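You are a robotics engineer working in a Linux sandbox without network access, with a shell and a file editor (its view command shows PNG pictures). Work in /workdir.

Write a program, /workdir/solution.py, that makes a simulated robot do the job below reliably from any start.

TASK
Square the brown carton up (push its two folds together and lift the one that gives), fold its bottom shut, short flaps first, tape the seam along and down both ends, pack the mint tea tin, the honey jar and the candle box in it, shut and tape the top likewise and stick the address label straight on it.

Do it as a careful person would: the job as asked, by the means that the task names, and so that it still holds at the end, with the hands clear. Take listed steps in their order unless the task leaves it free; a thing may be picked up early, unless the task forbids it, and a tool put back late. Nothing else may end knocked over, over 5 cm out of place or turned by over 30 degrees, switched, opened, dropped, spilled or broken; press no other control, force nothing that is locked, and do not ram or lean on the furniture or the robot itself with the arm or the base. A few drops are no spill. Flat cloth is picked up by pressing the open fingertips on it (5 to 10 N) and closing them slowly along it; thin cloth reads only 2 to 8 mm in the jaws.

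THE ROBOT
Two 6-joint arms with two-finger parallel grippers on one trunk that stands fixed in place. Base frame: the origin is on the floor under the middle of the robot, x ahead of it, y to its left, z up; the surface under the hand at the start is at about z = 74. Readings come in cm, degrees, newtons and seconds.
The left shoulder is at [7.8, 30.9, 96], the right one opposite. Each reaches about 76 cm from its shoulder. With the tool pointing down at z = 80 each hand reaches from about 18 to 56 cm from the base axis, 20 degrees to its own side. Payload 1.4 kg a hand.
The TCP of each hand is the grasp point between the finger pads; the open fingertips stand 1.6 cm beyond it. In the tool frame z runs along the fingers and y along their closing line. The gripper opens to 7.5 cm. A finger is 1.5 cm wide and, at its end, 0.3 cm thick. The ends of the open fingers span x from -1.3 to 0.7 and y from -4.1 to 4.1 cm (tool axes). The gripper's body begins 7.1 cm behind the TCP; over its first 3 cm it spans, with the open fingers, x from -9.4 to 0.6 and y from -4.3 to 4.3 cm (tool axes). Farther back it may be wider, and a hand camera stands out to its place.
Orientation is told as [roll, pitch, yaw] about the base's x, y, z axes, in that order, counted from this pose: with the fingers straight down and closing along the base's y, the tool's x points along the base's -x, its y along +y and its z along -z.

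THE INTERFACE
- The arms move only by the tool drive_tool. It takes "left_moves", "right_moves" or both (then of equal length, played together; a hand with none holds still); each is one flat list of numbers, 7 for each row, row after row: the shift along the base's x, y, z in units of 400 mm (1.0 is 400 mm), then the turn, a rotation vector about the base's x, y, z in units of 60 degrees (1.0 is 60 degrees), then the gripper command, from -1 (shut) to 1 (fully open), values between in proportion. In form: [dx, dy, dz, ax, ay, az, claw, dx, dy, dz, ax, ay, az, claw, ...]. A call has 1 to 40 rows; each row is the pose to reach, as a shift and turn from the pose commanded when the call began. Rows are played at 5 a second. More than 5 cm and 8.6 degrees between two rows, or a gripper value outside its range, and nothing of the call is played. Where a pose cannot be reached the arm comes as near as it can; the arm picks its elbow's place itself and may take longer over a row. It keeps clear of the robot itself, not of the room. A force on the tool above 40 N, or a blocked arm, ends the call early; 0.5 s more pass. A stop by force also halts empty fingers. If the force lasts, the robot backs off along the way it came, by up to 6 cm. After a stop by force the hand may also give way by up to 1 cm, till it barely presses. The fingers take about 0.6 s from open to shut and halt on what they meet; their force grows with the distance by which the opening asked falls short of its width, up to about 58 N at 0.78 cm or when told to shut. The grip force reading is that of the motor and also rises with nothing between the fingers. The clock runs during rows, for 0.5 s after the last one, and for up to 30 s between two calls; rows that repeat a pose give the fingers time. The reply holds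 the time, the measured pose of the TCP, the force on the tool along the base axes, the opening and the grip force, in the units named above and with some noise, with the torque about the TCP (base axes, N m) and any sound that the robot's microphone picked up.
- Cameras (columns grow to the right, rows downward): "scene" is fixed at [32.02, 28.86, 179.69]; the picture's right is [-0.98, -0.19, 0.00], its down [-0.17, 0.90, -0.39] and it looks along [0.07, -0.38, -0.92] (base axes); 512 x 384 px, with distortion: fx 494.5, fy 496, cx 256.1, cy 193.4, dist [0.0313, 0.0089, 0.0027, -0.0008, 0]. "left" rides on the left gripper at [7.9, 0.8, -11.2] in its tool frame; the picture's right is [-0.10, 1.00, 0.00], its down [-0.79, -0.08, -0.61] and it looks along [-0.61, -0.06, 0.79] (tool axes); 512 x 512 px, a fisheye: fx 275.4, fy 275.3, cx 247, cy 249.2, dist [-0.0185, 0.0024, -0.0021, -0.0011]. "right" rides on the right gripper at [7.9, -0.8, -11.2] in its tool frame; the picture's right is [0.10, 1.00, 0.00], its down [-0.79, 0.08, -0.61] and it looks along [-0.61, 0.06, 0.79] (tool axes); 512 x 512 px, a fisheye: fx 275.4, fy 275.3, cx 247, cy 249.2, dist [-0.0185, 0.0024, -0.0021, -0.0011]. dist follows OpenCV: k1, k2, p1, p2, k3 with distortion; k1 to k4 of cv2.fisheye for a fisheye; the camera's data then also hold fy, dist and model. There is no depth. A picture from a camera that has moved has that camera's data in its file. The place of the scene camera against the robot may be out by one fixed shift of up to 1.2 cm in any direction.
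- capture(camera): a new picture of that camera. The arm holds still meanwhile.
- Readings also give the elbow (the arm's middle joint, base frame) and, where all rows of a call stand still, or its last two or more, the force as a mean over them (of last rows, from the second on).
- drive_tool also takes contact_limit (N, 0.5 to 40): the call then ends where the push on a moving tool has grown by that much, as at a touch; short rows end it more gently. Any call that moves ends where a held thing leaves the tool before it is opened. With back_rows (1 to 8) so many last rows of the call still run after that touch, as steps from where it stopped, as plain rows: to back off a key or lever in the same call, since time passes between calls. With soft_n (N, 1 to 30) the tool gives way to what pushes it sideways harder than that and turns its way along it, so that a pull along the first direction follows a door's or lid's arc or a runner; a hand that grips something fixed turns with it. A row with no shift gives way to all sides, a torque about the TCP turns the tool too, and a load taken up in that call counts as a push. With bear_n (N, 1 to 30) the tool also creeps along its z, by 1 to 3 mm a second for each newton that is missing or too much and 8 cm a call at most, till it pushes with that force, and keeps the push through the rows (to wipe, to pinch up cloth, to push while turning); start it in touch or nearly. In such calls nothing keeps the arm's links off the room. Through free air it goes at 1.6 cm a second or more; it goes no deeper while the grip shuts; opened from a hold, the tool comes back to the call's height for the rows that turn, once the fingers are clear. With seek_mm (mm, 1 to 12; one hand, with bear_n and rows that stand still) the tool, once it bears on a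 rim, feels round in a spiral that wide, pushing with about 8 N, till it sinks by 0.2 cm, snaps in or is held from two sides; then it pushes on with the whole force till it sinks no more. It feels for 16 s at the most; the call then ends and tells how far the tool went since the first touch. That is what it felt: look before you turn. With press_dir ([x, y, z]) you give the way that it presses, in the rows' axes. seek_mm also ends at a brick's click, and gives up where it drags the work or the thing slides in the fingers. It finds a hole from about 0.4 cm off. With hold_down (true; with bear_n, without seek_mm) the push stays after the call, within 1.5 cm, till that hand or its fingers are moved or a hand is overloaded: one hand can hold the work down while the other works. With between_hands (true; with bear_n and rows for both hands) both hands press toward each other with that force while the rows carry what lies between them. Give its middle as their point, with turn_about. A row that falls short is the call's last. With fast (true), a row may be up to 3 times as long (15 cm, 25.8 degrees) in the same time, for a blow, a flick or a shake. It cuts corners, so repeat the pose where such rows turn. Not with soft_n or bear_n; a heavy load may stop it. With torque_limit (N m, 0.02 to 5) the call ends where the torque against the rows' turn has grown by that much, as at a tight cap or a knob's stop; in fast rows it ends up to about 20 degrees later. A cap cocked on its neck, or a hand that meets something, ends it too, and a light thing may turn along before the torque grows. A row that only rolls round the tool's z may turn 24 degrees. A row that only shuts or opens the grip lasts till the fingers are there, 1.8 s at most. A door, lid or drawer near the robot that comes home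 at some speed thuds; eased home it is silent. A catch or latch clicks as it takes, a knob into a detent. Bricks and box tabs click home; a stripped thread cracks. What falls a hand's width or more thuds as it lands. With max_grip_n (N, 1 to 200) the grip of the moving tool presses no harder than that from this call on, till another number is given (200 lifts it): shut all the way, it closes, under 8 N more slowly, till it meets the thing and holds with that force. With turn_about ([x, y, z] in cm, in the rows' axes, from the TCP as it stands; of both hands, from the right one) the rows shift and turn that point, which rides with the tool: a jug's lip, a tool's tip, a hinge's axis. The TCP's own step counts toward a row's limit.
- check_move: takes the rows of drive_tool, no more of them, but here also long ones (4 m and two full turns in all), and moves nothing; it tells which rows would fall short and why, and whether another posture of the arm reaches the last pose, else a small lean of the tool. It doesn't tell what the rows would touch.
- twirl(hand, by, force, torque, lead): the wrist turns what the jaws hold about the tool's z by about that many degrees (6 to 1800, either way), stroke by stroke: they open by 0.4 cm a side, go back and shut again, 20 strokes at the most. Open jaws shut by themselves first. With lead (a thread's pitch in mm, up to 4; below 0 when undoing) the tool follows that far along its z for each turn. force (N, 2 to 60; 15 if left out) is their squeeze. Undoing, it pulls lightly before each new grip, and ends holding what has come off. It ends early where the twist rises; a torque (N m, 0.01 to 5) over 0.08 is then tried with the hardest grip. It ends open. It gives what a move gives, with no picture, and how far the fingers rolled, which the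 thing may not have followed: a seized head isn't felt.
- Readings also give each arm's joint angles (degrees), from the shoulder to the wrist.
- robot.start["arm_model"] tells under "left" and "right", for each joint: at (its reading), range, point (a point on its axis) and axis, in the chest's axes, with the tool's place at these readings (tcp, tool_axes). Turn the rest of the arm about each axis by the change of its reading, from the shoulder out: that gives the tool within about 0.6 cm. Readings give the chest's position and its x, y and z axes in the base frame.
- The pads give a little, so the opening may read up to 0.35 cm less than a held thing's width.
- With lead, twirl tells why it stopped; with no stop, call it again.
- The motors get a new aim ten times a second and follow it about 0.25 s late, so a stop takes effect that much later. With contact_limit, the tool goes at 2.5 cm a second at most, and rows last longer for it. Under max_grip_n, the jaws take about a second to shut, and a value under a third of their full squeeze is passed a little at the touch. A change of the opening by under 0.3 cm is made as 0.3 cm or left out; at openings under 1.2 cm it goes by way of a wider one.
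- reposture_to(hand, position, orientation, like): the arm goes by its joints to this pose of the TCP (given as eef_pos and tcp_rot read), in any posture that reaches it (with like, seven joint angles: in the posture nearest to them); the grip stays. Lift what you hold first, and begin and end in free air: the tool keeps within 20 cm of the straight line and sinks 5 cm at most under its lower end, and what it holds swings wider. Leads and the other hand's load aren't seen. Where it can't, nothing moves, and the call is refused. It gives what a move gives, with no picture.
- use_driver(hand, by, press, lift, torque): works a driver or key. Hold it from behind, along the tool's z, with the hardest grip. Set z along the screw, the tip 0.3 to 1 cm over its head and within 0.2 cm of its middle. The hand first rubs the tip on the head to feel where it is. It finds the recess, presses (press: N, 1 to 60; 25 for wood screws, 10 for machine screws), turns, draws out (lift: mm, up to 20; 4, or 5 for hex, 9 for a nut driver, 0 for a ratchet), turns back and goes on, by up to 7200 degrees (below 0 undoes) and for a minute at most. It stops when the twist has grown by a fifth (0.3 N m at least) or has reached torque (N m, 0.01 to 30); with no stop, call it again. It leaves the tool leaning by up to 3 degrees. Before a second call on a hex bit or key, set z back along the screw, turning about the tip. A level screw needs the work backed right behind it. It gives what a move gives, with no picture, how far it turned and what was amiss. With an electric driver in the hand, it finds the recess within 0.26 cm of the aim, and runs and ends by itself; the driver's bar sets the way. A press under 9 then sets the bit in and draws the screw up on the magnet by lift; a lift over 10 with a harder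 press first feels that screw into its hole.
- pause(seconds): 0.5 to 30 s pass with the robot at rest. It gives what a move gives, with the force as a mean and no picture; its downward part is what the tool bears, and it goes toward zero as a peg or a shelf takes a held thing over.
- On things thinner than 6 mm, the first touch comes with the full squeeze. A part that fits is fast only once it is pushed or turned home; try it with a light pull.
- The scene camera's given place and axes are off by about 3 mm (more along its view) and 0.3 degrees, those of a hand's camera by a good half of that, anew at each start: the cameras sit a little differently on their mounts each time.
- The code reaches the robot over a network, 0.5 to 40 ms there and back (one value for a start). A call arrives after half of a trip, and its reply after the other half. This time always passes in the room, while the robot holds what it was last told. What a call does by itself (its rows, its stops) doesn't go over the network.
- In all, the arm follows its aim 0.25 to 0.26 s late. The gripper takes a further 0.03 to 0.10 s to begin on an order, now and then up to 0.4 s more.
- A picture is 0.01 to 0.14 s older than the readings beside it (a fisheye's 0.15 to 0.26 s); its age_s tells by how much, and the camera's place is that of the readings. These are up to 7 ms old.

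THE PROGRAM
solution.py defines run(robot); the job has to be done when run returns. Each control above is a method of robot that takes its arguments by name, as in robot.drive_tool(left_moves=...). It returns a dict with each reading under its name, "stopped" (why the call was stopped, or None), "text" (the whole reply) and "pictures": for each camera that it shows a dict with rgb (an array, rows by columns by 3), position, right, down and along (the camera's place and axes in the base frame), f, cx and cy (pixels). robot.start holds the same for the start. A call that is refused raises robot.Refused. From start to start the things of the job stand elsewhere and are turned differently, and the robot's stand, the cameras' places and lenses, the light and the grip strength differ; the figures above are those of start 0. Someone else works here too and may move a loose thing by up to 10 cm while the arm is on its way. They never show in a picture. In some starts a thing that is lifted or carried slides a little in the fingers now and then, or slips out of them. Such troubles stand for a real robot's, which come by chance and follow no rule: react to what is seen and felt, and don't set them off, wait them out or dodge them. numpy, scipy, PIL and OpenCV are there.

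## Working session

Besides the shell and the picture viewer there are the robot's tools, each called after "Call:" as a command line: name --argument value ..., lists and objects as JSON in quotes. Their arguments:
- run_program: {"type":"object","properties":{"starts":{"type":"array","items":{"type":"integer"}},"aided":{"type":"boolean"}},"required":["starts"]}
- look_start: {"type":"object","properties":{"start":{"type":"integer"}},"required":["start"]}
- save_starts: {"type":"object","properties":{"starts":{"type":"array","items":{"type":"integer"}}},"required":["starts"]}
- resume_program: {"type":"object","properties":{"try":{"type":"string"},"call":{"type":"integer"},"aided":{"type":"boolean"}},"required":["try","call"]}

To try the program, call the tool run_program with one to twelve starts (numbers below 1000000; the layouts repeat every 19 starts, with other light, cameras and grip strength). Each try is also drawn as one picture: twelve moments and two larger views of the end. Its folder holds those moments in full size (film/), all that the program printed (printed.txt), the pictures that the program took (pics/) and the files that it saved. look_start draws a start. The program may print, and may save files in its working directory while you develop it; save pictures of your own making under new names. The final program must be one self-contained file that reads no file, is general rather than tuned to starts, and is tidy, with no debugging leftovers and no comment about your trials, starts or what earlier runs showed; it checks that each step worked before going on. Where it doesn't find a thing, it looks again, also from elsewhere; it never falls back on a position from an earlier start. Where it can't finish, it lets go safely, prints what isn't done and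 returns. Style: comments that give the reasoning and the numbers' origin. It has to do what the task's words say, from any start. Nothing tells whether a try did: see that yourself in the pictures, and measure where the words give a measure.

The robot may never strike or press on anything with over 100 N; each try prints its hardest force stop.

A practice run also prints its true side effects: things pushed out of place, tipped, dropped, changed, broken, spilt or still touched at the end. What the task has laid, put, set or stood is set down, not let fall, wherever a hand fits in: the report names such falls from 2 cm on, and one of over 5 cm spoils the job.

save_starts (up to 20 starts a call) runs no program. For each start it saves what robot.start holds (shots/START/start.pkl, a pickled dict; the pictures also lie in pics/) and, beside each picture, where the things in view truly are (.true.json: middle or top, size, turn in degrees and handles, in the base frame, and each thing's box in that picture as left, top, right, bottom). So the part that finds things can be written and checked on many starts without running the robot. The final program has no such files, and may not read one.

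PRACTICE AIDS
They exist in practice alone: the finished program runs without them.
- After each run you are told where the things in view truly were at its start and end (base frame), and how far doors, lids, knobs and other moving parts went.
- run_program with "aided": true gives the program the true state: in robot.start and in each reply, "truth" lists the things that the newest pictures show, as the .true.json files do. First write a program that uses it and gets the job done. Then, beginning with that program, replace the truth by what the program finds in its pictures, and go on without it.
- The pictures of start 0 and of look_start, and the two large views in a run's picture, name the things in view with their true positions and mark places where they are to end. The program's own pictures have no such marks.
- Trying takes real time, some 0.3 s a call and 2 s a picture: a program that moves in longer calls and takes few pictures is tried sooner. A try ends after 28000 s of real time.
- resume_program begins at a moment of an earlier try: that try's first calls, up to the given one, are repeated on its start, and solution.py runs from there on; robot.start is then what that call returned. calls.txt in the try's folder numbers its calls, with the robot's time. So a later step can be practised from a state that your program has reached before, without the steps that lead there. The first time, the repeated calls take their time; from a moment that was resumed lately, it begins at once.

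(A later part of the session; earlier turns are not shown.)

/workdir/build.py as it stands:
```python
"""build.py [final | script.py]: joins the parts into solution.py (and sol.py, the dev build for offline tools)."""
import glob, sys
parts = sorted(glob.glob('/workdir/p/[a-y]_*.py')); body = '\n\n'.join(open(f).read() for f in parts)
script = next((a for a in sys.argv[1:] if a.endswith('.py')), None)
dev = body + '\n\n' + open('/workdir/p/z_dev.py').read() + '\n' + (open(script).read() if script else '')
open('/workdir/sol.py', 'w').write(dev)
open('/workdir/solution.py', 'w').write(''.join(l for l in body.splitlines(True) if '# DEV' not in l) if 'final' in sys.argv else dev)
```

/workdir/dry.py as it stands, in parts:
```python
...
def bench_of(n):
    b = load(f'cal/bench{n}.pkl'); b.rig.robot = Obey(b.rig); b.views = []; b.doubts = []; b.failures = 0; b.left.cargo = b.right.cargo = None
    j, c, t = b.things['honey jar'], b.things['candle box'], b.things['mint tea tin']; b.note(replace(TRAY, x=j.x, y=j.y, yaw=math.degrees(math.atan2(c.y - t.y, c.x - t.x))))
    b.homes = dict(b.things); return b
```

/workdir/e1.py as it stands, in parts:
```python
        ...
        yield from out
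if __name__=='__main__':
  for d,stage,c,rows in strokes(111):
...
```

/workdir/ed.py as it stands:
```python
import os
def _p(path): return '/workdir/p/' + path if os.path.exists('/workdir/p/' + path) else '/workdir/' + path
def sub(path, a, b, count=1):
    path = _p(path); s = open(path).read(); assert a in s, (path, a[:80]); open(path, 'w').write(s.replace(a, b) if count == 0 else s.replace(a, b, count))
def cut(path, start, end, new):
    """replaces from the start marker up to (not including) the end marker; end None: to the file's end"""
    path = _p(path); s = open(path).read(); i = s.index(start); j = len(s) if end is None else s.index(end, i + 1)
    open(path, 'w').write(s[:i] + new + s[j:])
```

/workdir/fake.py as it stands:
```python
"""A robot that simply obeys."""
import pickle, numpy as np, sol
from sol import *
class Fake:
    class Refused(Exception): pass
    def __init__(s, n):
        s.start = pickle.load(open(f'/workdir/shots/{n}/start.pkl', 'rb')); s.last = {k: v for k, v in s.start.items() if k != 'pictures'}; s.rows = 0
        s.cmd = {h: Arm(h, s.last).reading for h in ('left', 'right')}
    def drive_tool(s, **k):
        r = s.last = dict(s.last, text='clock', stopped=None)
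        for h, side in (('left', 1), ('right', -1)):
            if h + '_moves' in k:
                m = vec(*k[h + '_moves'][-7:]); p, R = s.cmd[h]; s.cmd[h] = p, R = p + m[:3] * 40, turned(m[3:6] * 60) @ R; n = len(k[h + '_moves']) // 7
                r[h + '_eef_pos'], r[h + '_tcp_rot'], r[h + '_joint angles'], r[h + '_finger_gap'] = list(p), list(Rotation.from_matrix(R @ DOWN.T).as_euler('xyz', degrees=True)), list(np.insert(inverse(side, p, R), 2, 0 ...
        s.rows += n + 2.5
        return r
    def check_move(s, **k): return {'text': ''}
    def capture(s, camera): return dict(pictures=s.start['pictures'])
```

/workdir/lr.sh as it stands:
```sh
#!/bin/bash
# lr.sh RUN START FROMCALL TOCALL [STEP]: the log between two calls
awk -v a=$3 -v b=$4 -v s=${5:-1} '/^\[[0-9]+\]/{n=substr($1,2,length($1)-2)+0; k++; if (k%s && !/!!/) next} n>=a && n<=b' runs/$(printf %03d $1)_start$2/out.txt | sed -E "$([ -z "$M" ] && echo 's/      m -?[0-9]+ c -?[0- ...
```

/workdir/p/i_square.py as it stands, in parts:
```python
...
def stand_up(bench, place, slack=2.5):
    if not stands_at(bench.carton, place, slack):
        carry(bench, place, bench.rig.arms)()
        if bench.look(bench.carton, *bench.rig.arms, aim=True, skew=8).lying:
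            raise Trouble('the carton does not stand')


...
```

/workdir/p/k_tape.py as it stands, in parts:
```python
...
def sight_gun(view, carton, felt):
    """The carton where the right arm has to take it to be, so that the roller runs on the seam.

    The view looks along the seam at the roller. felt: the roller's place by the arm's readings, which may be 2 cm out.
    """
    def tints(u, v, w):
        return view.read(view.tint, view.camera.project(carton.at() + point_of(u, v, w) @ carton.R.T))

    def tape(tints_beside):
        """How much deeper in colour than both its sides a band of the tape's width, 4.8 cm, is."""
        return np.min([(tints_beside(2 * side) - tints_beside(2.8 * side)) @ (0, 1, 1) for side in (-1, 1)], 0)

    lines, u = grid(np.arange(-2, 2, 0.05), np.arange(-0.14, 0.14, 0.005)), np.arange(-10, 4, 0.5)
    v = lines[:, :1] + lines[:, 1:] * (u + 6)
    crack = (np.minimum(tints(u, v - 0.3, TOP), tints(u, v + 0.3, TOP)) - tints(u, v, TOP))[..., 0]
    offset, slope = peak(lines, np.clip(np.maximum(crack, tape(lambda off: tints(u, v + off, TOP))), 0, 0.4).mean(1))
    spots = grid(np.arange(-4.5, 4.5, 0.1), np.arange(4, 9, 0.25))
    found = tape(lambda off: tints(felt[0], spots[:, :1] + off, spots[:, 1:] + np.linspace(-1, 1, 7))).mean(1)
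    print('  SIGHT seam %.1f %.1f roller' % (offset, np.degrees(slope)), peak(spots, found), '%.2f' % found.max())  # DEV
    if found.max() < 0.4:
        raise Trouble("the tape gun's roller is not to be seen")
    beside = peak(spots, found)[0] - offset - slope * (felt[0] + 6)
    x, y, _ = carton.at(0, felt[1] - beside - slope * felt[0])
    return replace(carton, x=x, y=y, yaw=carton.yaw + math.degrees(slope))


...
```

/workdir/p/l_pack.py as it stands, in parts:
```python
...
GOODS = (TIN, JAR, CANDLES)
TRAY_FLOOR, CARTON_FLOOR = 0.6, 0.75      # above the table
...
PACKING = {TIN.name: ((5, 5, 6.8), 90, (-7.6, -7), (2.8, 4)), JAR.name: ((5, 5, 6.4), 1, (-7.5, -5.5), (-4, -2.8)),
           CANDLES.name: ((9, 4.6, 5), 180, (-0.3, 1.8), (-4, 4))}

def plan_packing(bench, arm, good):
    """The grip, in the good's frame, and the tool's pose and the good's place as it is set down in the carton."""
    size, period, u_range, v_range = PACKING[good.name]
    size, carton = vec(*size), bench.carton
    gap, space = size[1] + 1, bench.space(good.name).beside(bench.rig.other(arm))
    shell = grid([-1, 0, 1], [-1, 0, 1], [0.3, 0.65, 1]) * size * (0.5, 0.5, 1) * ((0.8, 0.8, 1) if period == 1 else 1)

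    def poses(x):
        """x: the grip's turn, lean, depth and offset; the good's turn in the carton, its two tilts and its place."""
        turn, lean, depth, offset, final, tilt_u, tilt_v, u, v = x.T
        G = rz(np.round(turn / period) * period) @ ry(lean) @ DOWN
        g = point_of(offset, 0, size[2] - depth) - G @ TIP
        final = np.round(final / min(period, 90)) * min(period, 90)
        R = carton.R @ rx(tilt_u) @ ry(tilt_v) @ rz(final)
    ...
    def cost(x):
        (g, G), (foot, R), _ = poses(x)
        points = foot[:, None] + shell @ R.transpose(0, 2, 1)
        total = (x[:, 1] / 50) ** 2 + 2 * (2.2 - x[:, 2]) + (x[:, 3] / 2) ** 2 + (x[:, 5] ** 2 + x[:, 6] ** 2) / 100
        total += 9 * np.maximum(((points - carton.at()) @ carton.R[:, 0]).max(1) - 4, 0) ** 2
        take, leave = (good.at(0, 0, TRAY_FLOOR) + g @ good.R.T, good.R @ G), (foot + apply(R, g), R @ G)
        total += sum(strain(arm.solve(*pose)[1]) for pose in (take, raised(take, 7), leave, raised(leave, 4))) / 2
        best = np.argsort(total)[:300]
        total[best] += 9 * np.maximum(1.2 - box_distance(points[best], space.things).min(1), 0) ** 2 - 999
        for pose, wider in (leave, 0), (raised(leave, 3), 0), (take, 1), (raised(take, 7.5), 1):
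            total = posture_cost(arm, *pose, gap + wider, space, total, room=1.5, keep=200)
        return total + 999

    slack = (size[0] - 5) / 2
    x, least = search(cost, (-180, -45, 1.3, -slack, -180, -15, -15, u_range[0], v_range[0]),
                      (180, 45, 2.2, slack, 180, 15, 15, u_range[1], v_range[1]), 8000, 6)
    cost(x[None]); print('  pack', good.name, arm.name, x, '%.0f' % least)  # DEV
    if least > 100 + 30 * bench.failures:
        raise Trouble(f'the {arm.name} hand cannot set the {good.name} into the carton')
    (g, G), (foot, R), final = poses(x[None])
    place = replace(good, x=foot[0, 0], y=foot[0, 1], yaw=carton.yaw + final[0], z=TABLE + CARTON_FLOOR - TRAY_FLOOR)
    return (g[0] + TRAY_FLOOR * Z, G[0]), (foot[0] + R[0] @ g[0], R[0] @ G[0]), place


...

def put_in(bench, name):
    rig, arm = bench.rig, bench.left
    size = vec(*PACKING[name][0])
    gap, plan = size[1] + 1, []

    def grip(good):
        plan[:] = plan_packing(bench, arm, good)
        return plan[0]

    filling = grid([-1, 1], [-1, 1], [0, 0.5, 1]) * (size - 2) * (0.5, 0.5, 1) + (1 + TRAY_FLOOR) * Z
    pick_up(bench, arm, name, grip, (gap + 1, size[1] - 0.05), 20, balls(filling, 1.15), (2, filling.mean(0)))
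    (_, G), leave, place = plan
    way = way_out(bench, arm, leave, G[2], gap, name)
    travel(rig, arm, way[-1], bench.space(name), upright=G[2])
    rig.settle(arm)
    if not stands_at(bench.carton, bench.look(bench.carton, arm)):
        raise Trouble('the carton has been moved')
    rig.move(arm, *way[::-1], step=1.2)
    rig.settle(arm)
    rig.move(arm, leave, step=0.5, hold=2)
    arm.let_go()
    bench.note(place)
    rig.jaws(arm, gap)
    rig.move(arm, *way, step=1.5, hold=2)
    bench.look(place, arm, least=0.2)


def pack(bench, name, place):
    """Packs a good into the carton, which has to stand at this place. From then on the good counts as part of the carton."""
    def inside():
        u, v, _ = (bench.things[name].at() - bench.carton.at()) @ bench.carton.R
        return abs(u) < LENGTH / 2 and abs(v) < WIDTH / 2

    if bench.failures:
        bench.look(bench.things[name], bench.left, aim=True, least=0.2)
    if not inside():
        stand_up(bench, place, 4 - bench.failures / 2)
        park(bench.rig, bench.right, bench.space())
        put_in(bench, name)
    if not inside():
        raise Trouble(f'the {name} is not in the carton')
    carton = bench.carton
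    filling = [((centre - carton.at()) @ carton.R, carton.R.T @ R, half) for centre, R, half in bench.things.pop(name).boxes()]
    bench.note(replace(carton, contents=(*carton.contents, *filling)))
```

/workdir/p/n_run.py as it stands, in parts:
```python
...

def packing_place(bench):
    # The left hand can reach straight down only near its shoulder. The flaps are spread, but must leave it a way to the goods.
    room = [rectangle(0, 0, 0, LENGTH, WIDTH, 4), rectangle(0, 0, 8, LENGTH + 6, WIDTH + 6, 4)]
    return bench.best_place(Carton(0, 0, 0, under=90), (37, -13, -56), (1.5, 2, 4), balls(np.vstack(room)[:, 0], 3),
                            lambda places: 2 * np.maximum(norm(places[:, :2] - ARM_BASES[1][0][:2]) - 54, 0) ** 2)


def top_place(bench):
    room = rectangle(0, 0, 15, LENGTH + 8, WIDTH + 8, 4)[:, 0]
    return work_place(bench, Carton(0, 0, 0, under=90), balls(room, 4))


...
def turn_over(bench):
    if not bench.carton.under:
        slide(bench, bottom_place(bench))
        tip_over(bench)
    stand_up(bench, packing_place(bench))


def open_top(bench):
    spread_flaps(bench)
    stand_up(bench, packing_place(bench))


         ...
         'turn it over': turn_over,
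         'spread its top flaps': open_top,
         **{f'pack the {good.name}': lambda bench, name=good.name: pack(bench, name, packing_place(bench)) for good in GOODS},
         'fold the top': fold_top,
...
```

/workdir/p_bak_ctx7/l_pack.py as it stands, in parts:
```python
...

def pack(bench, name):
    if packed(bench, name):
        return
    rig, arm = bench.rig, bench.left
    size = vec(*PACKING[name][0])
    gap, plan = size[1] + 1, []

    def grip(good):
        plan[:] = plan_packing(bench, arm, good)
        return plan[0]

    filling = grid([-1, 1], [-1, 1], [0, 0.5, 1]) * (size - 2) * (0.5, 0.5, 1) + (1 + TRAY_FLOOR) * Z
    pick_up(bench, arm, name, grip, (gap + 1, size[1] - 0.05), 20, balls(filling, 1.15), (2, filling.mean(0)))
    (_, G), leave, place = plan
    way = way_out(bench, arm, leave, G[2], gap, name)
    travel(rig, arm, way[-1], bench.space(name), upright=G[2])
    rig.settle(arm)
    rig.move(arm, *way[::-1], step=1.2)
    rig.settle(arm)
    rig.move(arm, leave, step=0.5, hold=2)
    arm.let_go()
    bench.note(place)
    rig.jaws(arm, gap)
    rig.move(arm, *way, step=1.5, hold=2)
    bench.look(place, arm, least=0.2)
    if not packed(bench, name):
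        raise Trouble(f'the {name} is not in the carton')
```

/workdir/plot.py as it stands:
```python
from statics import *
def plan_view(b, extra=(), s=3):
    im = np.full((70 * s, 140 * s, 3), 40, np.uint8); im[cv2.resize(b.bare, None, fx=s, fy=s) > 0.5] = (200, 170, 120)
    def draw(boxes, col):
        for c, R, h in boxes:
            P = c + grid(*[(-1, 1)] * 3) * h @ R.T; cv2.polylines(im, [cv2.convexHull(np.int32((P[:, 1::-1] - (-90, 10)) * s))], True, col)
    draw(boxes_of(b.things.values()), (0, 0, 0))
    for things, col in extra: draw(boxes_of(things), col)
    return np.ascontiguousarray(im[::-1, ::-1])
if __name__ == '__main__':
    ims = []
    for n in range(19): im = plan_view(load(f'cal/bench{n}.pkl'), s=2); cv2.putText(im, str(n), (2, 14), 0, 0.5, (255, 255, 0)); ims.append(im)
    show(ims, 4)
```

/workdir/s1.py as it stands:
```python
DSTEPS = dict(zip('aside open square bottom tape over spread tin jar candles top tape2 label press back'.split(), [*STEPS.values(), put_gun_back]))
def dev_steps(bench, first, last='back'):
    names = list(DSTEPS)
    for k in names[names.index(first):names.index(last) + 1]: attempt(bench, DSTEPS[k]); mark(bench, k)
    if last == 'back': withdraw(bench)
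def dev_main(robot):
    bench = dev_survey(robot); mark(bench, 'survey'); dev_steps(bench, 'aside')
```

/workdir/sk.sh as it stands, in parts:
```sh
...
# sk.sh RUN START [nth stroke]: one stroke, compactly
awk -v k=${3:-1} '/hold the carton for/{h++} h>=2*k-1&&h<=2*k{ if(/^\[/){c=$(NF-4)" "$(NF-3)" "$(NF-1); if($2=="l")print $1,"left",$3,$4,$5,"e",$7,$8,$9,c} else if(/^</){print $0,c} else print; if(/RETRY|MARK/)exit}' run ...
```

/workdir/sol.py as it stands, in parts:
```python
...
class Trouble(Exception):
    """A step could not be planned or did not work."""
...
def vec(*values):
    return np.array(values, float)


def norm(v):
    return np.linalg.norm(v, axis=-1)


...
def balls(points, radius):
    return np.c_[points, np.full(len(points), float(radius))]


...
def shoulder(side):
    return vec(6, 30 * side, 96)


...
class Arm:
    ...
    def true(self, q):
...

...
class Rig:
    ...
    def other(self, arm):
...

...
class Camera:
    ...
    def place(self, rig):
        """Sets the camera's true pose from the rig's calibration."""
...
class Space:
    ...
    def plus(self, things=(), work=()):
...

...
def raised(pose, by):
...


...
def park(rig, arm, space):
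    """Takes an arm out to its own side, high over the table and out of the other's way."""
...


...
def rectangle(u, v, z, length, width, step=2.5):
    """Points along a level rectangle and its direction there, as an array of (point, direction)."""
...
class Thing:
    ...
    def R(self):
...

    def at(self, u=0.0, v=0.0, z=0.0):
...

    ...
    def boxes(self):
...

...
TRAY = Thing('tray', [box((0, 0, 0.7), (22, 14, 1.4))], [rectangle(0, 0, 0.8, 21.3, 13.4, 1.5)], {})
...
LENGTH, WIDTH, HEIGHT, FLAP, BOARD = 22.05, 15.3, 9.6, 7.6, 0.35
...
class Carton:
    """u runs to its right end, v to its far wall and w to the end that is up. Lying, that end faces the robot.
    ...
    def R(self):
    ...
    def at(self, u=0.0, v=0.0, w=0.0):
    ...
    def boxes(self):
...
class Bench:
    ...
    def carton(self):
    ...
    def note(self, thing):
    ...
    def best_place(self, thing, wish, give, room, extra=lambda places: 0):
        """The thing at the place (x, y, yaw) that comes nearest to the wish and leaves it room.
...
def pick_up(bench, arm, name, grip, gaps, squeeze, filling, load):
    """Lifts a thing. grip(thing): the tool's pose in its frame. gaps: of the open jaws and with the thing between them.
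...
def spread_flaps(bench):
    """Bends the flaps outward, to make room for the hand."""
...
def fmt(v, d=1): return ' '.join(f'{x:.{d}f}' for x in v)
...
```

```bash
cd /workdir; sed -i 's/if found.max() < 0.4:/if found.max() < 0.25:/' p/k_tape.py; cat > lq.sh <<'E'
#!/bin/bash
W=400 ./lr.sh "$@" | sed -E 's/[lr]b=(9[0-9]|10[0-9]) //g; s/[fB]b=(89|9[01]) //g; s/th=8[789] //; s/ t90//; s/ (79.0|86.4) y/ y/; s/\| true.*//; s/-0\.0/0/g; s/ 0\.0/ 0/g' | cut -c1-${WW:-150}
E
chmod +x lq.sh; ./lq.sh 111 27 996 1012; echo; ./lq.sh 111 27 1094 1104; echo;  ./lq.sh 111 29 950 965
```

```text
[997] l 26.3 4.5 81.3 e 0 0.1 0 | lt=-52 ft=-33 Bt=-36 42.1 -13.9 y-64
[999] l 26.3 4.5 78.3 e -0.3 0.5 -0.3 | lt=-81 rt=-32 ft=-33 42.2 -15.3 y-66
[1001] l 26.3 4.5 78.3 e -0.1 0.1 -0.4 gap 4.58 | lt=-72 rt=-32 ft=-33 42.2 -15.4 y-66
[1003] l 26.3 4.5 84.3 e 0.6 -0.6 -0.3 gap 4.58 | lt=-40 ft=-33 rt=-32 Bt=-36 42.2 -15.4 y-66
[1005] l 35.5 -17.2 98.4 e 0.2 -0.3 0.5 gap 4.58 | ft=-33 Bt=-36 lt=-40 rt=-32 42.2 -15.4 y-66
[1007] l 35.5 -17.2 98.4 e 0.1 -0.4 0.4 gap 4.58 | ft=-33 Bt=-36 lt=-40 rt=-32 42.2 -15.4 y-66
[1009] l 35.5 -17.2 98.4 e 0.2 -0.4 0.4 gap 4.58 | ft=-33 Bt=-36 lt=-40 rt=-32 42.2 -15.4 y-66
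[1011] l 35.5 -17.2 98.4 e 0.1 -0.4 0.2 gap 4.58 | ft=-33 Bt=-36 lt=-40 rt=-32 42.2 -15.4 y-66
  LOOK carton 35.4 -18.8 -66.5 skew 93 moved -0.2 -3.3 -7.8 score 0.48 err -0.1 0 0 -0.5
  !! RETRY the carton has been moved ['<lambda>', 'pack', 'put_in']

[1095] l 27.2 4.9 84.0 e 1.0 -0.8 -0.1 gap 4.58 | lt=-57 ft=-33 Bt=-36 42.5 -14.7 y-60
[1097] l 35.2 -16.0 97.3 e -0.1 -0.4 0 gap 4.58 | Bt=-36 ft=-33 lt=-57 rt=-32 42.5 -14.7 y-60
[1099] l 35.2 -16.0 97.3 e 0.1 -0.3 0 gap 4.58 | ft=-33 Bt=-36 lt=-57 rt=-32 42.5 -14.7 y-60
[1101] l 35.2 -16.0 97.3 e 0.1 -0.3 0 gap 4.58 | ft=-33 Bt=-36 lt=-57 rt=-32 42.5 -14.7 y-60
[1103] l 35.2 -16.0 97.3 e 0.1 -0.2 0 gap 4.58 | ft=-33 Bt=-36 lt=-57 rt=-32 42.5 -14.7 y-60
  LOOK carton 36.3 -18.6 -59.9 skew 93 moved 0.2 -2.8 -6.8 score 0.44 err 0.2 0.1 0 0.1
  !! RETRY the carton has been moved ['<lambda>', 'pack', 'put_in']

[950] l 30.9 5.8 82.5 e 0.1 -0.1 0.1 | lt=-30 ft=-30 Bt=-33 rt=-33 42.3 -12.3 y-60
[952] l 30.9 5.8 79.5 e 0.1 -0.1 0.3 | lt=-60 ft=-30 Bt=-33 rt=-33 43.7 -14.9 y-60
[954] l 30.9 5.8 79.5 e -0.3 0.2 -0.5 gap 4.97 | lt=-31 ft=-30 Bt=-33 rt=-33 43.7 -14.9 y-60
[956] l 30.9 5.8 85.5 e 0.3 -0.3 0 gap 4.97 | lt=-31 ft=-30 Bt=-33 rt=-33 43.7 -14.9 y-60
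[958] l 34.9 -8.3 98.2 e 0.1 -0.1 0.2 gap 4.97 | lt=-31 ft=-30 Bt=-33 rt=-33 43.7 -14.9 y-60
[960] l 34.9 -8.3 98.2 e 0.1 0.1 0.2 gap 4.97 | lt=-31 ft=-30 Bt=-33 rt=-33 43.7 -14.9 y-60
[962] l 34.9 -8.3 98.2 e 0.1 0 0.2 gap 4.97 | lt=-31 ft=-30 Bt=-33 rt=-33 43.7 -14.9 y-60
[964] l 34.9 -8.3 98.2 e 0.1 0.1 0.1 gap 4.97 | lt=-31 ft=-30 Bt=-33 rt=-33 43.7 -14.9 y-60
  LOOK carton 37.4 -19.2 -59.8 skew 93 moved 1.5 -2.8 -0.8 score 0.47 err 0.8 -1.7 0 0.2
  !! RETRY the carton has been moved ['<lambda>', 'pack', 'put_in']
```

```bash
cd /workdir; for s in 24 27 29 30 31; do echo == $s; grep -a "  pack " runs/111_start$s/out.txt | sed 's/   */ /g' | cut -c1-130; done; cat t2.py
```

```text
== 24
 m 23 c 1.5 m 17 c 2.0 m 39 c 3.7 m 28 c 7.4 pack mint tea tin left [-126.3 -7.3 2.2 0. 58.4 10.6 2.9 -7.3 2.9] 1
 m 23 c 1.5 m 18 c 2.0 m 17 c 2.6 m 17 c 7.7 pack mint tea tin left [131.5 -6. 2.2 0. -48.9 9.8 1.2 -7.2 2.8] 1
 m 12 c 0.9 m 6 c 1.9 m 31 c 1.4 m 28 c 8.1 pack honey jar left [87.3 7.1 1.8 0. 7.5 9.7 3.8 -5.5 -3. ] 7
 m 12 c 0.2 m 7 c 1.5 m 56 c 2.6 m 40 c 10.1 pack candle box left [ -11.7 -11.1 1.5 -1.2 -122.3 -8.2 -11.3 1.8 0.6] 21
== 27
 m 20 c 1.4 m 15 c 2.0 m 36 c 2.9 m 34 c 5.6 pack mint tea tin left [-121.8 -11.3 2.2 0. 130.6 9.2 4.4 -7.4 2.8] 1
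 m 13 c 0.3 m 7 c 1.4 m 37 c 2.0 m 30 c 5.7 pack honey jar left [-116.5 -15.2 1.7 0. -175.9 -2.1 3.3 -5.9 -3.8] 15
 m 15 c 0.8 m 11 c 2.6 m 50 c -0.4 m 34 c 0.3 pack candle box left [ 51.5 -10.9 1.3 -2. -87. 12.9 -13.6 1.8 2.5] 58
 m 16 c 0.0 m 12 c 1.3 m 36 c 0.7 m 21 c -0.3 pack candle box left [-81.4 5.6 1.6 -1. 91. 10.6 -15. 1.7 1.1] 61
 m 12 c 0.2 m 7 c 1.8 m 36 c 0.6 m 22 c -0.2 pack candle box left [ -87.2 7. 1.5 -2. -114.2 -13.4 -13.5 1.5 1. ] 55
== 29
 m 24 c 1.4 m 20 c 2.0 m 49 c 0.7 m 34 c 0.6 pack mint tea tin left [-15.1 -9.5 1.9 0. 26.3 9.4 1.1 -7.2 2.8] 15
 m 18 c 1.4 m 13 c 2.1 m 51 c 2.0 m 36 c 3.2 pack mint tea tin left [ 8.6 -12.5 1.5 0. 15.5 9.1 -0.3 -7.1 2.9] 2
 m 15 c 0.1 m 10 c 1.1 m 44 c 3.0 m 29 c 3.4 pack honey jar left [ 10.3 -11.1 1.3 0. 37.9 0. -4.6 -5.5 -3.3] 20
 m 13 c 0.2 m 7 c 1.4 m 48 c 1.0 m 34 c 5.4 pack honey jar left [-104.7 -19.5 1.4 0. 158. -4.5 0.1 -5.5 -3.6] 20
 m 44 c -0.6 m 42 c -0.4 m 50 c -0.2 m 42 c 4.2 pack candle box left [-42.1 -34.7 1.3 -0.6 4.1 -6.2 -6. 0.6 1.4] 122
 m 10 c -0.7 m 5 c 0.6 m 36 c 0.4 m 22 c 2.8 pack candle box left [ 32.3 -12.5 1.6 0.9 -79.2 14.2 -14.3 0.1 3. ] 77
== 30
 m 23 c 1.4 m 18 c 2.0 m 24 c 2.3 m 24 c 4.2 pack mint tea tin left [-125. -2.4 2.2 0. 91.1 9.7 1.1 -7.2 2.8] 1
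 m 15 c 1.1 m 10 c 1.9 m 31 c 1.1 m 36 c 1.9 pack honey jar left [-2.8 -2.8 1.7 0. 97.3 3.5 4.7 -5.6 -3.6] 5
 m 22 c 0.6 m 18 c 2.5 m 46 c 1.1 m 32 c 5.2 pack candle box left [ 40.5 7.3 1.9 0.5 -99. -12.3 -10.6 1.4 4. ] 13
== 31
 m 23 c 1.4 m 18 c 2.0 m 44 c 2.5 m 32 c 7.3 pack mint tea tin left [-87.3 -5.5 2.2 0. 75. 9.8 2.2 -7.3 2.8] 1
 m 13 c 1.0 m 7 c 1.9 m 52 c 1.2 m 35 c 7.6 pack honey jar left [ -7.7 -6.9 1.5 0. 101.9 -2.6 3.4 -5.5 -3.7] 6
 m 14 c 0.9 m 8 c 3.0 m 43 c 2.6 m 51 c 2.8 pack candle box left [ 72.3 -26.4 1.3 -2. -68. 15. -10.8 1.8 2.3] 11
from dry import *
import copy, re, traceback
sol.check_tape = lambda b: b.note(replace(b.carton, taped=True)); sol.View = lambda *a: None; sol.sight_gun = lambda v, c, f: c; Dev.pics.append(Dev); sol.flaps_text = lambda: ''; sol.flap_angle = lambda v, c, n, a, b: (getattr(c, n), 1); Obey.pause = lambda s, **k: None
ims = []; V = '-v' in sys.argv; last = next((a for a in sys.argv[1:] if a in DSTEPS), 'back')
for n in [int(a) for a in sys.argv[1:] if a.isdigit()]:
    b = bench_of(n); t0 = time.process_time(); b0 = copy.copy(b); b0.things = dict(b.things); shown = []; out = io.StringIO()
    def mk(b, k):
        print('MARK', k, '%.0f' % (time.process_time() - t0))
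        if k in ('open', 'square', 'spread'): shown.append(([b.things['tape gun'], b.carton], {'open': (255, 0, 0), 'square': (0, 0, 255), 'spread': (0, 140, 0)}[k]))
    sol.mark = mk
    with contextlib.redirect_stdout(out):
        try: dev_steps(b, 'aside', last)
        except Trouble as e: print('!!', e, [f.name for f in traceback.extract_tb(e.__traceback__)][2:])
    L = out.getvalue().splitlines()
    if V: print('\n'.join(l for l in L if 'FLAPS' not in l and 'roller' not in l))
    else:
        s = ''; cur = {}
        for l in L:
            if l.startswith('  tips'): w = l.split(); cur[w[1]] = w[3]
            elif l.startswith('  place'): s += ' @' + ','.join(x.split('.')[0] for x in l.split()[-5:-2]) + '(%.0f)' % float(l.split()[-1])
            elif re.search(r' (hand|pack|label) .*\] ', l): s += ' ' + l.split()[-1]
            elif l.startswith('MARK'): s += (' ' + '/'.join(cur.values()) if cur else '') + ' ' + l.split()[1][:4] + '|'; cur = {}
            elif l.strip().startswith('!!'): s += ' ' + l
        print(n, '%.0fs' % (time.process_time() - t0), s, flush=True)
    ims.append(plan_view(b0, shown, 2))
show(ims, 4)
```

```bash
cd /workdir; python3 - <<'E'
from ed import *
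sub('l_pack.py','(take, 1), (raised(take, 7.5), 1):','(take, 1), (raised(take, 3.5), 1), (raised(take, 7.5), 1):')
E
python3 build.py s1.py; cat > t10.py <<'E'
from dry import *
import re
def costs(b, c, spread=(-32,-32,-32,-34)):
    things = dict(b.things); b.failures = 20; b.note(replace(c, **dict(zip(('left','right','near','far'), spread)))); out = io.StringIO(); b.right.aim = vec(-35, -10, 98, 72, 90, 0)
    with contextlib.redirect_stdout(out):
        for g in GOODS:
            b.note(plan_packing(b, b.left, b.things[g.name])[2])
    b.things = things
    s = ''
    for l in out.getvalue().splitlines():
        cs = [float(x) for x in re.findall(r'c (-?\d+\.\d)', l)]; s += f' {l.split()[-1]:>3}({min(cs[:2]):.1f} {min(cs[2:]):.1f})'
    return s
if __name__ == '__main__':
  for n in map(int, sys.argv[1:]):
    b = bench_of(n); b.things.pop('tape gun')
    with contextlib.redirect_stdout(io.StringIO()): c = packing_place(b)
    g = min((b.things[g.name] for g in GOODS), key=lambda g: g.y)
    print(n, fmt((c.x, c.y, c.yaw), 0), 'r%.0f' % norm((c.x - 6, c.y - 30)), g.name[:5], fmt((g.x, g.y, b.things[TRAY.name].yaw % 180), 0), costs(b, c), flush=True)
E
time (python3 t10.py 0 1 2 3 4 5 6 7 8 9 > /tmp/a & python3 t10.py 10 11 12 13 14 15 16 17 18 > /tmp/b; wait); cat /tmp/a /tmp/b
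```

```text
0 36 -16 -57 r55 candl 35 2 88    1(1.5 2.3)   6(0.8 1.6) 138(0.0 -0.6)
1 37 -14 -55 r54 candl 30 6 105    1(1.4 2.6)   4(1.3 1.2)  35(0.4 0.2)
2 37 -14 -55 r53 mint  28 6 95   20(0.2 1.1)   5(1.1 1.2)  13(0.6 2.0)
3 36 -17 -58 r56 mint  31 2 95   20(0.2 1.1)   8(0.7 1.4)  11(0.9 2.8)
4 35 -19 -60 r57 candl 37 0 98    1(1.4 2.8)  15(0.4 2.7) 125(-0.3 -0.6)
5 37 -13 -56 r53 mint  37 20 79    2(1.4 3.7)   8(0.8 2.0)  10(1.0 2.6)
6 37 -13 -54 r53 candl 34 9 82    1(1.5 2.4)   3(1.1 2.0)  23(0.9 0.4)
7 34 -16 -51 r54 mint  31 10 114    1(1.4 1.5)   3(1.2 1.6)   7(1.1 1.7)
8 35 -16 -55 r54 candl 28 5 95    1(1.4 2.4)  10(0.6 2.4)  51(0.0 0.8)
9 37 -13 -56 r53 mint  28 6 96   23(0.1 0.9)   2(1.3 1.5)   7(1.0 1.9)
10 36 -16 -56 r55 mint  31 6 2   19(1.1 0.2)  12(0.6 1.3)  36(0.8 -0.1)
11 37 -13 -56 r53 candl 24 17 82    1(1.4 3.2)   4(1.1 1.2)   9(0.9 1.2)
12 37 -13 -56 r53 candl 36 15 105    2(1.4 2.6)   4(0.9 2.9)   9(0.8 2.7)
13 37 -13 -56 r53 candl 37 9 116    1(1.4 2.5)   2(1.3 1.5)   9(0.9 1.4)
14 38 -14 -58 r54 mint  27 4 81   28(0.2 0.6)   3(1.2 1.5)  10(0.8 1.5)
15 34 -17 -42 r55 mint  37 0 87   44(0.1 -0.1)   4(1.2 1.3)   6(1.2 2.3)
16 37 -13 -56 r53 candl 26 9 90    1(1.4 2.4)   2(1.3 3.3)  17(1.1 0.6)
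17 38 -13 -56 r54 mint  50 9 177    1(1.5 1.7)   5(1.0 1.3)   8(1.1 1.9)
18 37 -13 -56 r53 candl 31 10 90    1(1.4 2.2)   2(1.1 1.8)  15(1.2 0.7)
real	0m33.756s
user	1m3.523s
sys	0m0.225s
```

```bash
cd /workdir; cat > t11.py <<'E'
from dry import *
import re
def one(b, arm, c, g):
    b.note(replace(c, left=-32, right=-32, near=-32, far=-34, contents=b.carton.contents)); out = io.StringIO(); b.failures = 99
    with contextlib.redirect_stdout(out):
        try: pl = plan_packing(b, arm, b.things[g.name])[2]
        except Trouble: return 9999, None, '   -         '
    l = out.getvalue(); cs = [float(x) for x in re.findall(r'c (-?\d+\.\d)', l)]; k = float(l.split()[-1])
    return k, pl, f'{min(k,999):4.0f}({min(cs[:2]):.1f} {min(cs[2:]):.1f})' if k < 300 else '   -         '
for n in map(int, sys.argv[1:]):
    b = bench_of(n); b.things.pop('tape gun'); s = f'{n:2}'
    for a in b.rig.arms: a.aim = vec(-35, -10, 98, 72, 90, 0)
    for g in GOODS:
        with contextlib.redirect_stdout(io.StringIO()):
            room = [rectangle(0, 0, 0, LENGTH, WIDTH, 4), rectangle(0, 0, 8, LENGTH + 6, WIDTH + 6, 4)]
            cs = packing_place(b), b.best_place(Carton(0, 0, 0, under=90), (38, -23, -56), (1.5, 2, 4), balls(np.vstack(room)[:, 0], 3))
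        r = [one(b, a, c, g) for a, c in zip(b.rig.arms, cs)]; s += ' |' + r[0][2] + r[1][2]; i = int(r[1][0] + 8 < r[0][0]); c = cs[i]; b.things.pop(g.name)
        b.note(replace(c, contents=(*b.carton.contents, *[((m - c.at()) @ c.R, c.R.T @ R, h) for m, R, h in r[i][1].boxes()])))
    print(s, flush=True)
E
time (python3 t11.py 0 1 2 3 4 5 6 7 8 9 > /tmp/a & python3 t11.py 10 11 12 13 14 15 16 17 18 > /tmp/b; wait); cat /tmp/a /tmp/b
```

```text
 0 |   1(1.5 2.2)   3(1.3 3.8) |   7(0.8 1.7)   3(1.3 2.7) | 130(1.0 -0.7)   5(1.1 2.6)
 1 |   1(1.5 2.9)   3(1.4 1.4) |   6(0.9 2.2)   2(1.2 2.5) |  46(0.2 0.2)   6(1.0 1.9)
 2 |  28(0.1 0.6)   1(1.4 2.3) |   4(1.1 1.5)   2(1.3 1.9) |   8(1.0 1.6)  66(0.4 0.1)
 3 |  27(0.1 0.7)   1(1.4 1.7) |   5(1.0 1.5)   2(1.3 1.7) |  10(0.8 2.7)  22(0.9 1.4)
 4 |   2(1.5 3.0)   3(1.2 3.6) |  13(0.4 1.5)   3(1.5 1.4) | 123(-0.3 -0.6)  12(1.2 0.8)
 5 |   1(1.5 2.8)   5(1.0 4.3) |   9(0.8 2.0)  30(0.2 3.5) |   9(1.0 2.7)   -         
 6 |   1(1.4 2.2)   9(0.8 3.4) |   3(1.1 1.7)   5(1.1 2.7) |  25(0.7 0.5)   8(0.8 2.0)
 7 |   1(1.4 1.5)   1(1.4 2.8) |   3(1.1 3.5)   3(1.3 2.2) |   7(1.3 2.4)   -         
 8 |   1(1.4 2.5)   3(1.4 4.1) |  12(0.6 1.4)   2(1.3 3.1) |  63(-0.4 0.8)   4(1.2 1.6)
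 9 |  25(0.1 0.7)   1(1.4 2.3) |   4(1.2 1.4)   2(1.3 1.5) |   8(0.9 2.2) 196(0.9 -1.2)
10 |  19(1.2 0.2)   1(1.4 2.3) |  15(0.6 1.4)   2(1.3 2.7) |  39(0.7 -0.1)  14(1.2 0.6)
11 |   1(1.4 3.2)  12(0.7 2.3) |   4(1.1 1.7)   6(1.2 1.5) |   8(1.0 1.5)  11(0.8 1.2)
12 |   1(1.4 2.4)   -          |   5(1.2 1.2)  10(0.6 1.8) |   8(0.9 2.0)   8(1.0 2.4)
13 |   1(1.5 2.5)  11(0.7 2.7) |   3(1.2 1.8)   4(1.3 1.6) |   9(0.8 1.3)   7(0.9 2.1)
14 |  36(0.1 0.2)   1(1.4 2.0) |   4(1.2 1.3)   2(1.4 1.8) |   8(1.0 1.5)  14(1.1 1.5)
15 |  48(0.8 -0.3)   1(1.4 1.8) |   5(1.0 1.5)   3(1.1 2.4) |  11(0.8 2.9)  13(0.6 2.3)
16 |   1(1.5 2.2)   5(1.1 3.6) |   3(1.3 1.7)   3(1.2 3.1) |  17(0.8 0.9)  11(0.7 2.5)
17 |   2(1.4 1.7)   8(0.9 3.5) |   8(0.8 1.0)   5(1.1 3.0) |  12(0.9 2.5)   7(0.9 2.1)
18 |   1(1.4 2.1)   6(1.0 3.6) |   3(1.3 1.5)   4(1.1 3.0) |  18(1.0 0.8)   7(0.9 1.5)
real	1m7.900s
user	2m7.897s
sys	0m0.238s
```

```bash
cd /workdir; python3 - <<'E'
from ed import *
cut('l_pack.py','def plan_packing(','    shell = grid','''def packing_place(bench, arm):
    """A hand can reach straight down only near its shoulder. The flaps are spread, but must leave it a way to the goods."""
    room = [rectangle(0, 0, 0, LENGTH, WIDTH, 4), rectangle(0, 0, 8, LENGTH + 6, WIDTH + 6, 4)]
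    return bench.best_place(bench.carton, (37, -13 if arm is bench.left else -22, -56), (1.5, 2, 4), balls(np.vstack(room)[:, 0], 3),
                            lambda places: 2 * np.maximum(norm(places[:, :2] - shoulder(arm.side)[:2]) - 54, 0) ** 2)


def plan_packing(bench, arm, carton, good):
    """A cost, the grip in the good's frame, and the tool's pose and the good's place as it is set down in the carton."""
    size, period, u_range, v_range = PACKING[good.name]
    size, gap, space = vec(*size), size[1] + 1, bench.space(good.name, 'carton').plus(carton.boxes())
''')
sub('l_pack.py','''    if least > 100 + 30 * bench.failures:
        raise Trouble(f'the {arm.name} hand cannot set the {good.name} into the carton')
''','')
sub('l_pack.py','    return (g[0] + TRAY_FLOOR * Z, G[0]),','    return least, (g[0] + TRAY_FLOOR * Z, G[0]),')
cut('l_pack.py','def put_in(','    filling = grid','''def put_in(bench, arm, name):
    rig, size = bench.rig, vec(*PACKING[name][0])
    gap, plan = size[1] + 1, []

    def grip(good):
        cost, *plan[:] = plan_packing(bench, arm, bench.carton, good)
        if cost > 45 + 30 * bench.failures:
            raise Trouble(f'the {arm.name} hand cannot set the {name} into the carton')
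        return plan[0]

''')
sub('l_pack.py','''    pick_up(bench, arm, name, grip, (gap + 1''','''    park(rig, rig.other(arm), bench.space())
    pick_up(bench, arm, name, grip, (gap + 1''')
sub('l_pack.py','''def pack(bench, name, place):
    """Packs a good into the carton, which has to stand at this place. From then on the good counts as part of the carton."""
''','''def pack(bench, name):
    """Packs a good with the hand that has more room for it. From then on the good counts as part of the carton."""
    def bother(choice):
        return plan_packing(bench, *choice, bench.things[name])[0] + 12 * (choice[1] is not bench.carton)

''')
sub('l_pack.py','''        stand_up(bench, place, 4 - bench.failures / 2)
        park(bench.rig, bench.right, bench.space())
        put_in(bench, name)
''','''        arm, place = min([(arm, place) for arm in bench.rig.arms for place in (bench.carton, packing_place(bench, arm))], key=bother)
        stand_up(bench, place, 1)
        put_in(bench, arm, name)
''')
cut('n_run.py','def packing_place(bench):','def top_place','')
sub('n_run.py','''    stand_up(bench, packing_place(bench))


def open_top(bench):
    spread_flaps(bench)
    stand_up(bench, packing_place(bench))
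''','''    stand_up(bench, packing_place(bench, bench.left))
''')
sub('n_run.py','open_top,','spread_flaps,')
sub('n_run.py','pack(bench, name, packing_place(bench))','pack(bench, name)')
E
./lq.sh 111 24 774 812; echo;  ./lq.sh 111 29 436 469
```

```text
[775] r 32.4 -16.9 91.6 e -0.1 -0.1 -0.1 | 43.3 -7.8 y-57
[777] l 40.1 -8.5 91.2 e -0.3 0.3 -0.4 | 43.3 -7.8 y-57
[779] r 32.4 -16.9 91.6 e -0.1 -0.1 -0.1 | 43.3 -7.8 y-57
[781] l 40.1 -8.5 91.2 e -0.2 0.1 -0.2 | 43.3 -7.8 y-57
[783] l 40.1 -8.5 91.2 e -0.2 0.1 -0.2 | 43.3 -7.8 y-57
[785] l 40.1 -8.5 91.2 e -0.1 0.2 -0.2 | 43.3 -7.8 y-57
[787] r 32.7 -16.1 89.3 e -0.1 0 -0.1 | l 41.4 -9.5 89.3 e 0.1 -0.3 0.3 | 43.3 -7.8 y-57
[789] r 32.1 -16.5 89.5 e 0.2 0.2 0 | l 41.9 -9.1 89.5 e 0.2 -0.1 0.1 | 43.3 -7.8 y-57
[791] r 31.6 -16.8 89.7 e 0.3 0.1 0.3 | l 42.5 -8.7 89.7 e 0 0 -0.1 | 43.1 -8.0 79.1 y-57
[793] r 31.0 -17.2 89.7 e 0.2 0 0.2 | l 43.1 -8.3 89.7 e -0.2 -0.1 -0.2 | ft=-2 Bt=-3 42.9 -8.1 79.1 y-57
[795] r 30.4 -17.6 89.7 e -0.1 -0.2 0.1 | l 43.7 -7.9 89.7 e -0.2 0.1 -0.2 | ft=-8 Bt=-10 42.9 -7.9 79.1 y-57
[797] r 29.8 -18.0 89.6 e 0.3 0.1 0 | l 44.3 -7.5 89.6 e -0.3 0 -0.2 | ft=-11 Bt=-12 42.9 -7.8 y-57
[799] r 29.2 -18.4 89.4 e 0.9 0.4 0.1 | l 44.8 -7.1 89.4 e -0.8 -0.3 -0.1 | ft=-12 Bt=-12 42.9 -7.8 y-57
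[801] r 28.7 -18.8 89.1 e 1.0 0.6 0 | l 45.4 -6.8 89.1 e -1.0 -0.7 0.2 | Bt=-18 ft=-14 43.1 -7.9 y-57
[803] r 28.2 -19.1 88.7 e 0.7 0.5 -0.3 | l 45.9 -6.4 88.7 e -0.5 -0.8 0.3 | Bt=-34 ft=-21 43.6 -8.1 y-59
[805] r 27.7 -19.4 88.3 e 0.7 0.5 -0.3 | l 46.4 -6.1 88.3 e -0.1 -0.6 0.2 | Bt=-42 ft=-34 43.6 -8.1 y-59
[807] r 27.3 -19.7 87.8 e 0.7 0.5 -0.2 | l 46.8 -5.8 87.8 e 0.1 -0.4 0 | Bt=-49 ft=-47 43.6 -8.1 y-59
[809] r 26.9 -20.0 87.3 e -3.6 -1.9 0.6 | l 47.2 -5.6 87.3 e 1.7 1.1 0.3 | ft=-41 Bt=-40 45.2 -6.6 78.9 y-58 t83
  !! RETRY the right hand is held up ['open_top', 'spread_flaps', 'bend_until', 'push_flaps', 'follow']
[811] l 49.2 -3.0 91.3 e 0.1 0 0 | ft=-23 Bt=-29 48.3 -4.6 y-70

[436] l 47.4 -10.8 97.0 e -0.2 0 -0.3 | Bb=-13 ft=-3 Bt=3 32.5 -24.9 y-55
[438] l 46.9 -13.1 96.1 e -0.1 0.5 -0.3 | r 37.7 -24.1 91.7 e 0.2 0.2 -0.2 | Bb=-13 ft=-3 Bt=3 32.5 -24.9 y-55
[440] l 46.2 -13.5 96.4 e 0.3 0 0.8 | r 37.7 -24.1 91.7 e 0.2 0.2 -0.2 | Bb=-13 ft=-3 Bt=3 32.5 -24.9 y-55
[442] l 45.6 -13.9 96.6 e 0.1 0.1 -0.2 | r 37.7 -24.1 91.7 e 0.2 0.2 -0.2 | Bb=-13 ft=-3 Bt=3 32.5 -24.9 y-55
[444] l 45.0 -14.3 96.7 e 0.5 0.3 -0.2 | r 37.7 -24.1 91.7 e 0.2 0.2 -0.2 | Bb=-11 ft=-3 Bt=3 32.5 -24.9 y-55
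[446] l 44.5 -14.6 96.9 e 0.3 0.2 -0.2 | r 37.7 -24.1 91.7 e 0.2 0.2 -0.2 | Bb=-3 ft=-3 Bt=3 32.5 -24.9 y-55
[448] l 43.9 -15.0 97.1 e -0.2 -0.1 0.5 | r 37.7 -24.1 91.7 e 0.2 0.2 -0.2 | Bb=8 ft=-3 Bt=3 32.5 -24.9 y-55
[450] l 43.3 -15.4 97.1 e -0.4 -0.3 0.2 | r 37.7 -24.1 91.7 e 0.2 0.3 -0.2 | Bb=17 ft=-3 Bt=3 32.5 -24.9 y-55
[452] l 42.8 -15.8 97.1 e -0.1 0 0.1 | r 37.7 -24.1 91.7 e 0.3 0.3 -0.1 | Bb=20 ft=-3 Bt=3 32.5 -24.9 y-55
[454] l 42.2 -16.2 97.0 e 0.1 0.1 0 | r 37.7 -24.1 91.7 e 0.3 0.3 -0.1 | Bb=25 ft=-3 Bt=3 32.5 -24.9 y-55
[456] l 41.6 -16.6 96.8 e 0.1 0.1 -0.1 | r 37.7 -24.1 91.7 e 0.3 0.3 -0.1 | Bb=31 ft=-3 Bt=3 32.5 -24.9 y-55
[458] l 41.1 -16.9 96.5 e 0.2 0.2 -0.1 | r 37.7 -24.1 91.7 e 0.3 0.3 -0.1 | Bb=37 ft=-3 Bt=3 32.5 -24.9 y-55
[460] l 40.6 -17.3 96.2 e 0.3 0.2 -0.1 | r 37.7 -24.1 91.7 e 0.2 0.3 -0.2 | Bb=43 ft=-3 Bt=3 32.5 -24.9 y-55
[462] l 40.1 -17.6 95.7 e 0.3 0.2 -0.4 | r 37.7 -24.1 91.7 e 0.2 0.3 -0.2 | Bb=52 ft=-3 Bt=3 32.5 -24.9 y-55
[464] l 39.7 -17.9 95.3 e 0.4 0.3 -0.4 | r 37.7 -24.1 91.7 e 0.2 0.3 -0.2 | Bb=58 ft=-3 Bt=3 32.5 -24.9 y-55
[466] l 39.3 -18.1 94.7 e 0.4 0.2 0 | r 37.7 -24.1 91.7 e 0.2 0.3 -0.2 | Bb=63 ft=-3 Bt=3 32.5 -24.9 y-55
[468] l 39.0 -18.3 94.1 e -2.9 -1.5 0.2 | r 37.7 -24.1 91.7 e 0.3 0.3 -0.2 | Bb=57 ft=-4 32.6 -24.8 y-55
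  !! RETRY the left hand is held up ['fold_bottom', 'fold_shut', 'push_flaps', 'follow']
```

```bash
cd /workdir; ./lq.sh 111 30 1029 1048 | cut -c1-135; echo;  M=1 ./lq.sh 111 37 214 232
```

```text
[1029] l 37.0 -4.4 87.4 e 0.1 0.3 -0.3 | r 41.1 -16.0 83.9 e 0 0 0 | rt=93 lt=55 ft=-31 Bt=-31 44.7 -6.2 y-48
[1031] l 37.2 -4.7 87.0 e 0.1 -0.4 0.2 | r 41.1 -16.0 83.2 e -0.1 0.6 -0.2 | rt=100 lt=56 ft=-31 Bt=-31 44.9 -6.7 y-48
[1033] l 37.4 -4.9 86.6 e 0.1 -0.2 0.4 | r 41.1 -16.0 82.5 e 0.1 0.3 0.2 | rt=102 lt=58 ft=-31 Bt=-31 44.9 -6.7 y-48
[1035] l 37.5 -5.1 86.2 e 0.2 -0.2 0.4 | r 41.2 -16.1 81.8 e 0.1 0 -0.1 | rt=111 lt=64 ft=-31 Bt=-31 44.9 -6.7 y-48
[1037] l 37.7 -5.3 85.7 e 0.2 -0.2 0.3 | r 41.3 -16.3 81.2 e 0 0 0 | rt=116 lt=70 ft=-31 Bt=-31 44.9 -6.7 y-48
[1039] l 37.8 -5.4 85.2 e 0.2 -0.2 0.4 | r 41.5 -16.6 80.6 e -0.1 0.4 0.3 | rt=117 lt=73 ft=-31 Bt=-31 44.9 -6.7 y-48
[1041] l 37.9 -5.5 84.8 e 0.3 -0.2 0.3 | r 41.7 -16.9 80.0 e 0.4 1.0 1.0 | rt=117 lt=79 ft=-31 Bt=-31 44.9 -6.7 y-48
[1043] l 37.9 -5.6 84.3 e 0.3 -0.2 0.3 | r 42.0 -17.2 79.4 e 0.2 1.5 1.3 | rt=118 lt=84 ft=-31 Bt=-31 44.9 -6.7 y-48
[1045] l 37.9 -5.7 83.8 e -0.4 -0.1 -0.4 | r 42.2 -17.6 79.0 e 0.8 2.0 1.9 | rt=118 lt=97 ft=-31 44.9 -6.7 y-48
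[1047] l 37.9 -5.7 83.3 e -0.4 -0.1 -0.1 | r 42.5 -18.1 78.5 e 1.9 2.7 2.5 | rt=118 lt=99 ft=-31 44.9 -6.7 y-48
  !! RETRY the right hand is held up ['fold_top', 'fold_shut', 'fold_short_top_flaps', 'push_flaps', 'follow']

[214] r 34.0 -18.9 85.5 e 0.1 -0.1 0.2 gap 0.29 | Bb=-9 ft=3 th=13 39.9 -9.7 78.8 y-94 t24
[216] r 43.1 -22.1 97.7 e 0.1 0.2 -0.4 gap 0.29 | th=51 32.5 -23.3 87.5 y-61 t81
[218] r 43.1 -22.1 97.7 e -0.1 0.1 -0.1 gap 0.29 | th=51 32.4 -23.7 87.8 y-60 t81
[220] r 43.1 -22.1 97.7 e 0 0 -0.1 gap 0.29 | th=51 32.4 -23.7 87.8 y-60 t81
[222] r 43.1 -22.1 93.7 e 0.8 0.2 0.9 gap 0.29 | Bb=8 rb=-2 th=52 32.6 -23.8 y-60 t88
[224] r 43.1 -22.1 93.7 e 0.5 0.1 0.6 | ft=2 th=51 32.9 -23.7 y-59 t89
[226] r 42.4 -22.5 99.7 e 0.1 -0.1 0.2 | th=50 33.4 -23.3 y-59
[228] l 41.3 -8.4 101.6 e -0.2 -0.4 -0.2 | th=50 33.4 -23.3 y-59
[231] r 29.7 -26.8 103.2 e 0.1 -0.3 0.1 | th=50 33.4 -23.3 y-59
  LOOK carton 39.7 -23.9 -61.7 skew 52 moved 1.7 0.8 -1.4 score 0.42 (0.13) err -0.3 -0.2 0 -2.7
      m 23 c 1.1      m 4 c 7.5      m 31 c 5.7      m 19 c 9.0  hand pair left [ 6.5 55.   0.5  2.2  2.3] 20
      m 23 c 1.4      m 9 c 2.3      m 34 c 3.9      m 14 c 7.3  hand pair right [ 1.   3.  -0.7  3.5 10.1] 2
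      m -57 c 1.3      m -56 c 2.5      m -45 c 2.9      m -43 c 4.7  hand pair left [  4.2 -10.4  -0.    2.9   2.7] 4001
      m 22 c 1.7      m 8 c 2.4      m 24 c 5.7      m 19 c 9.0  hand pair right [ 0.3 -6.9 -0.9  3.5  6.3] 1
  !! RETRY the left arm cannot reach [ 45. -22. 102.] ['square_up', 'set_square', 'shear', '__init__', 'approach', 'bring', 'travel']
```

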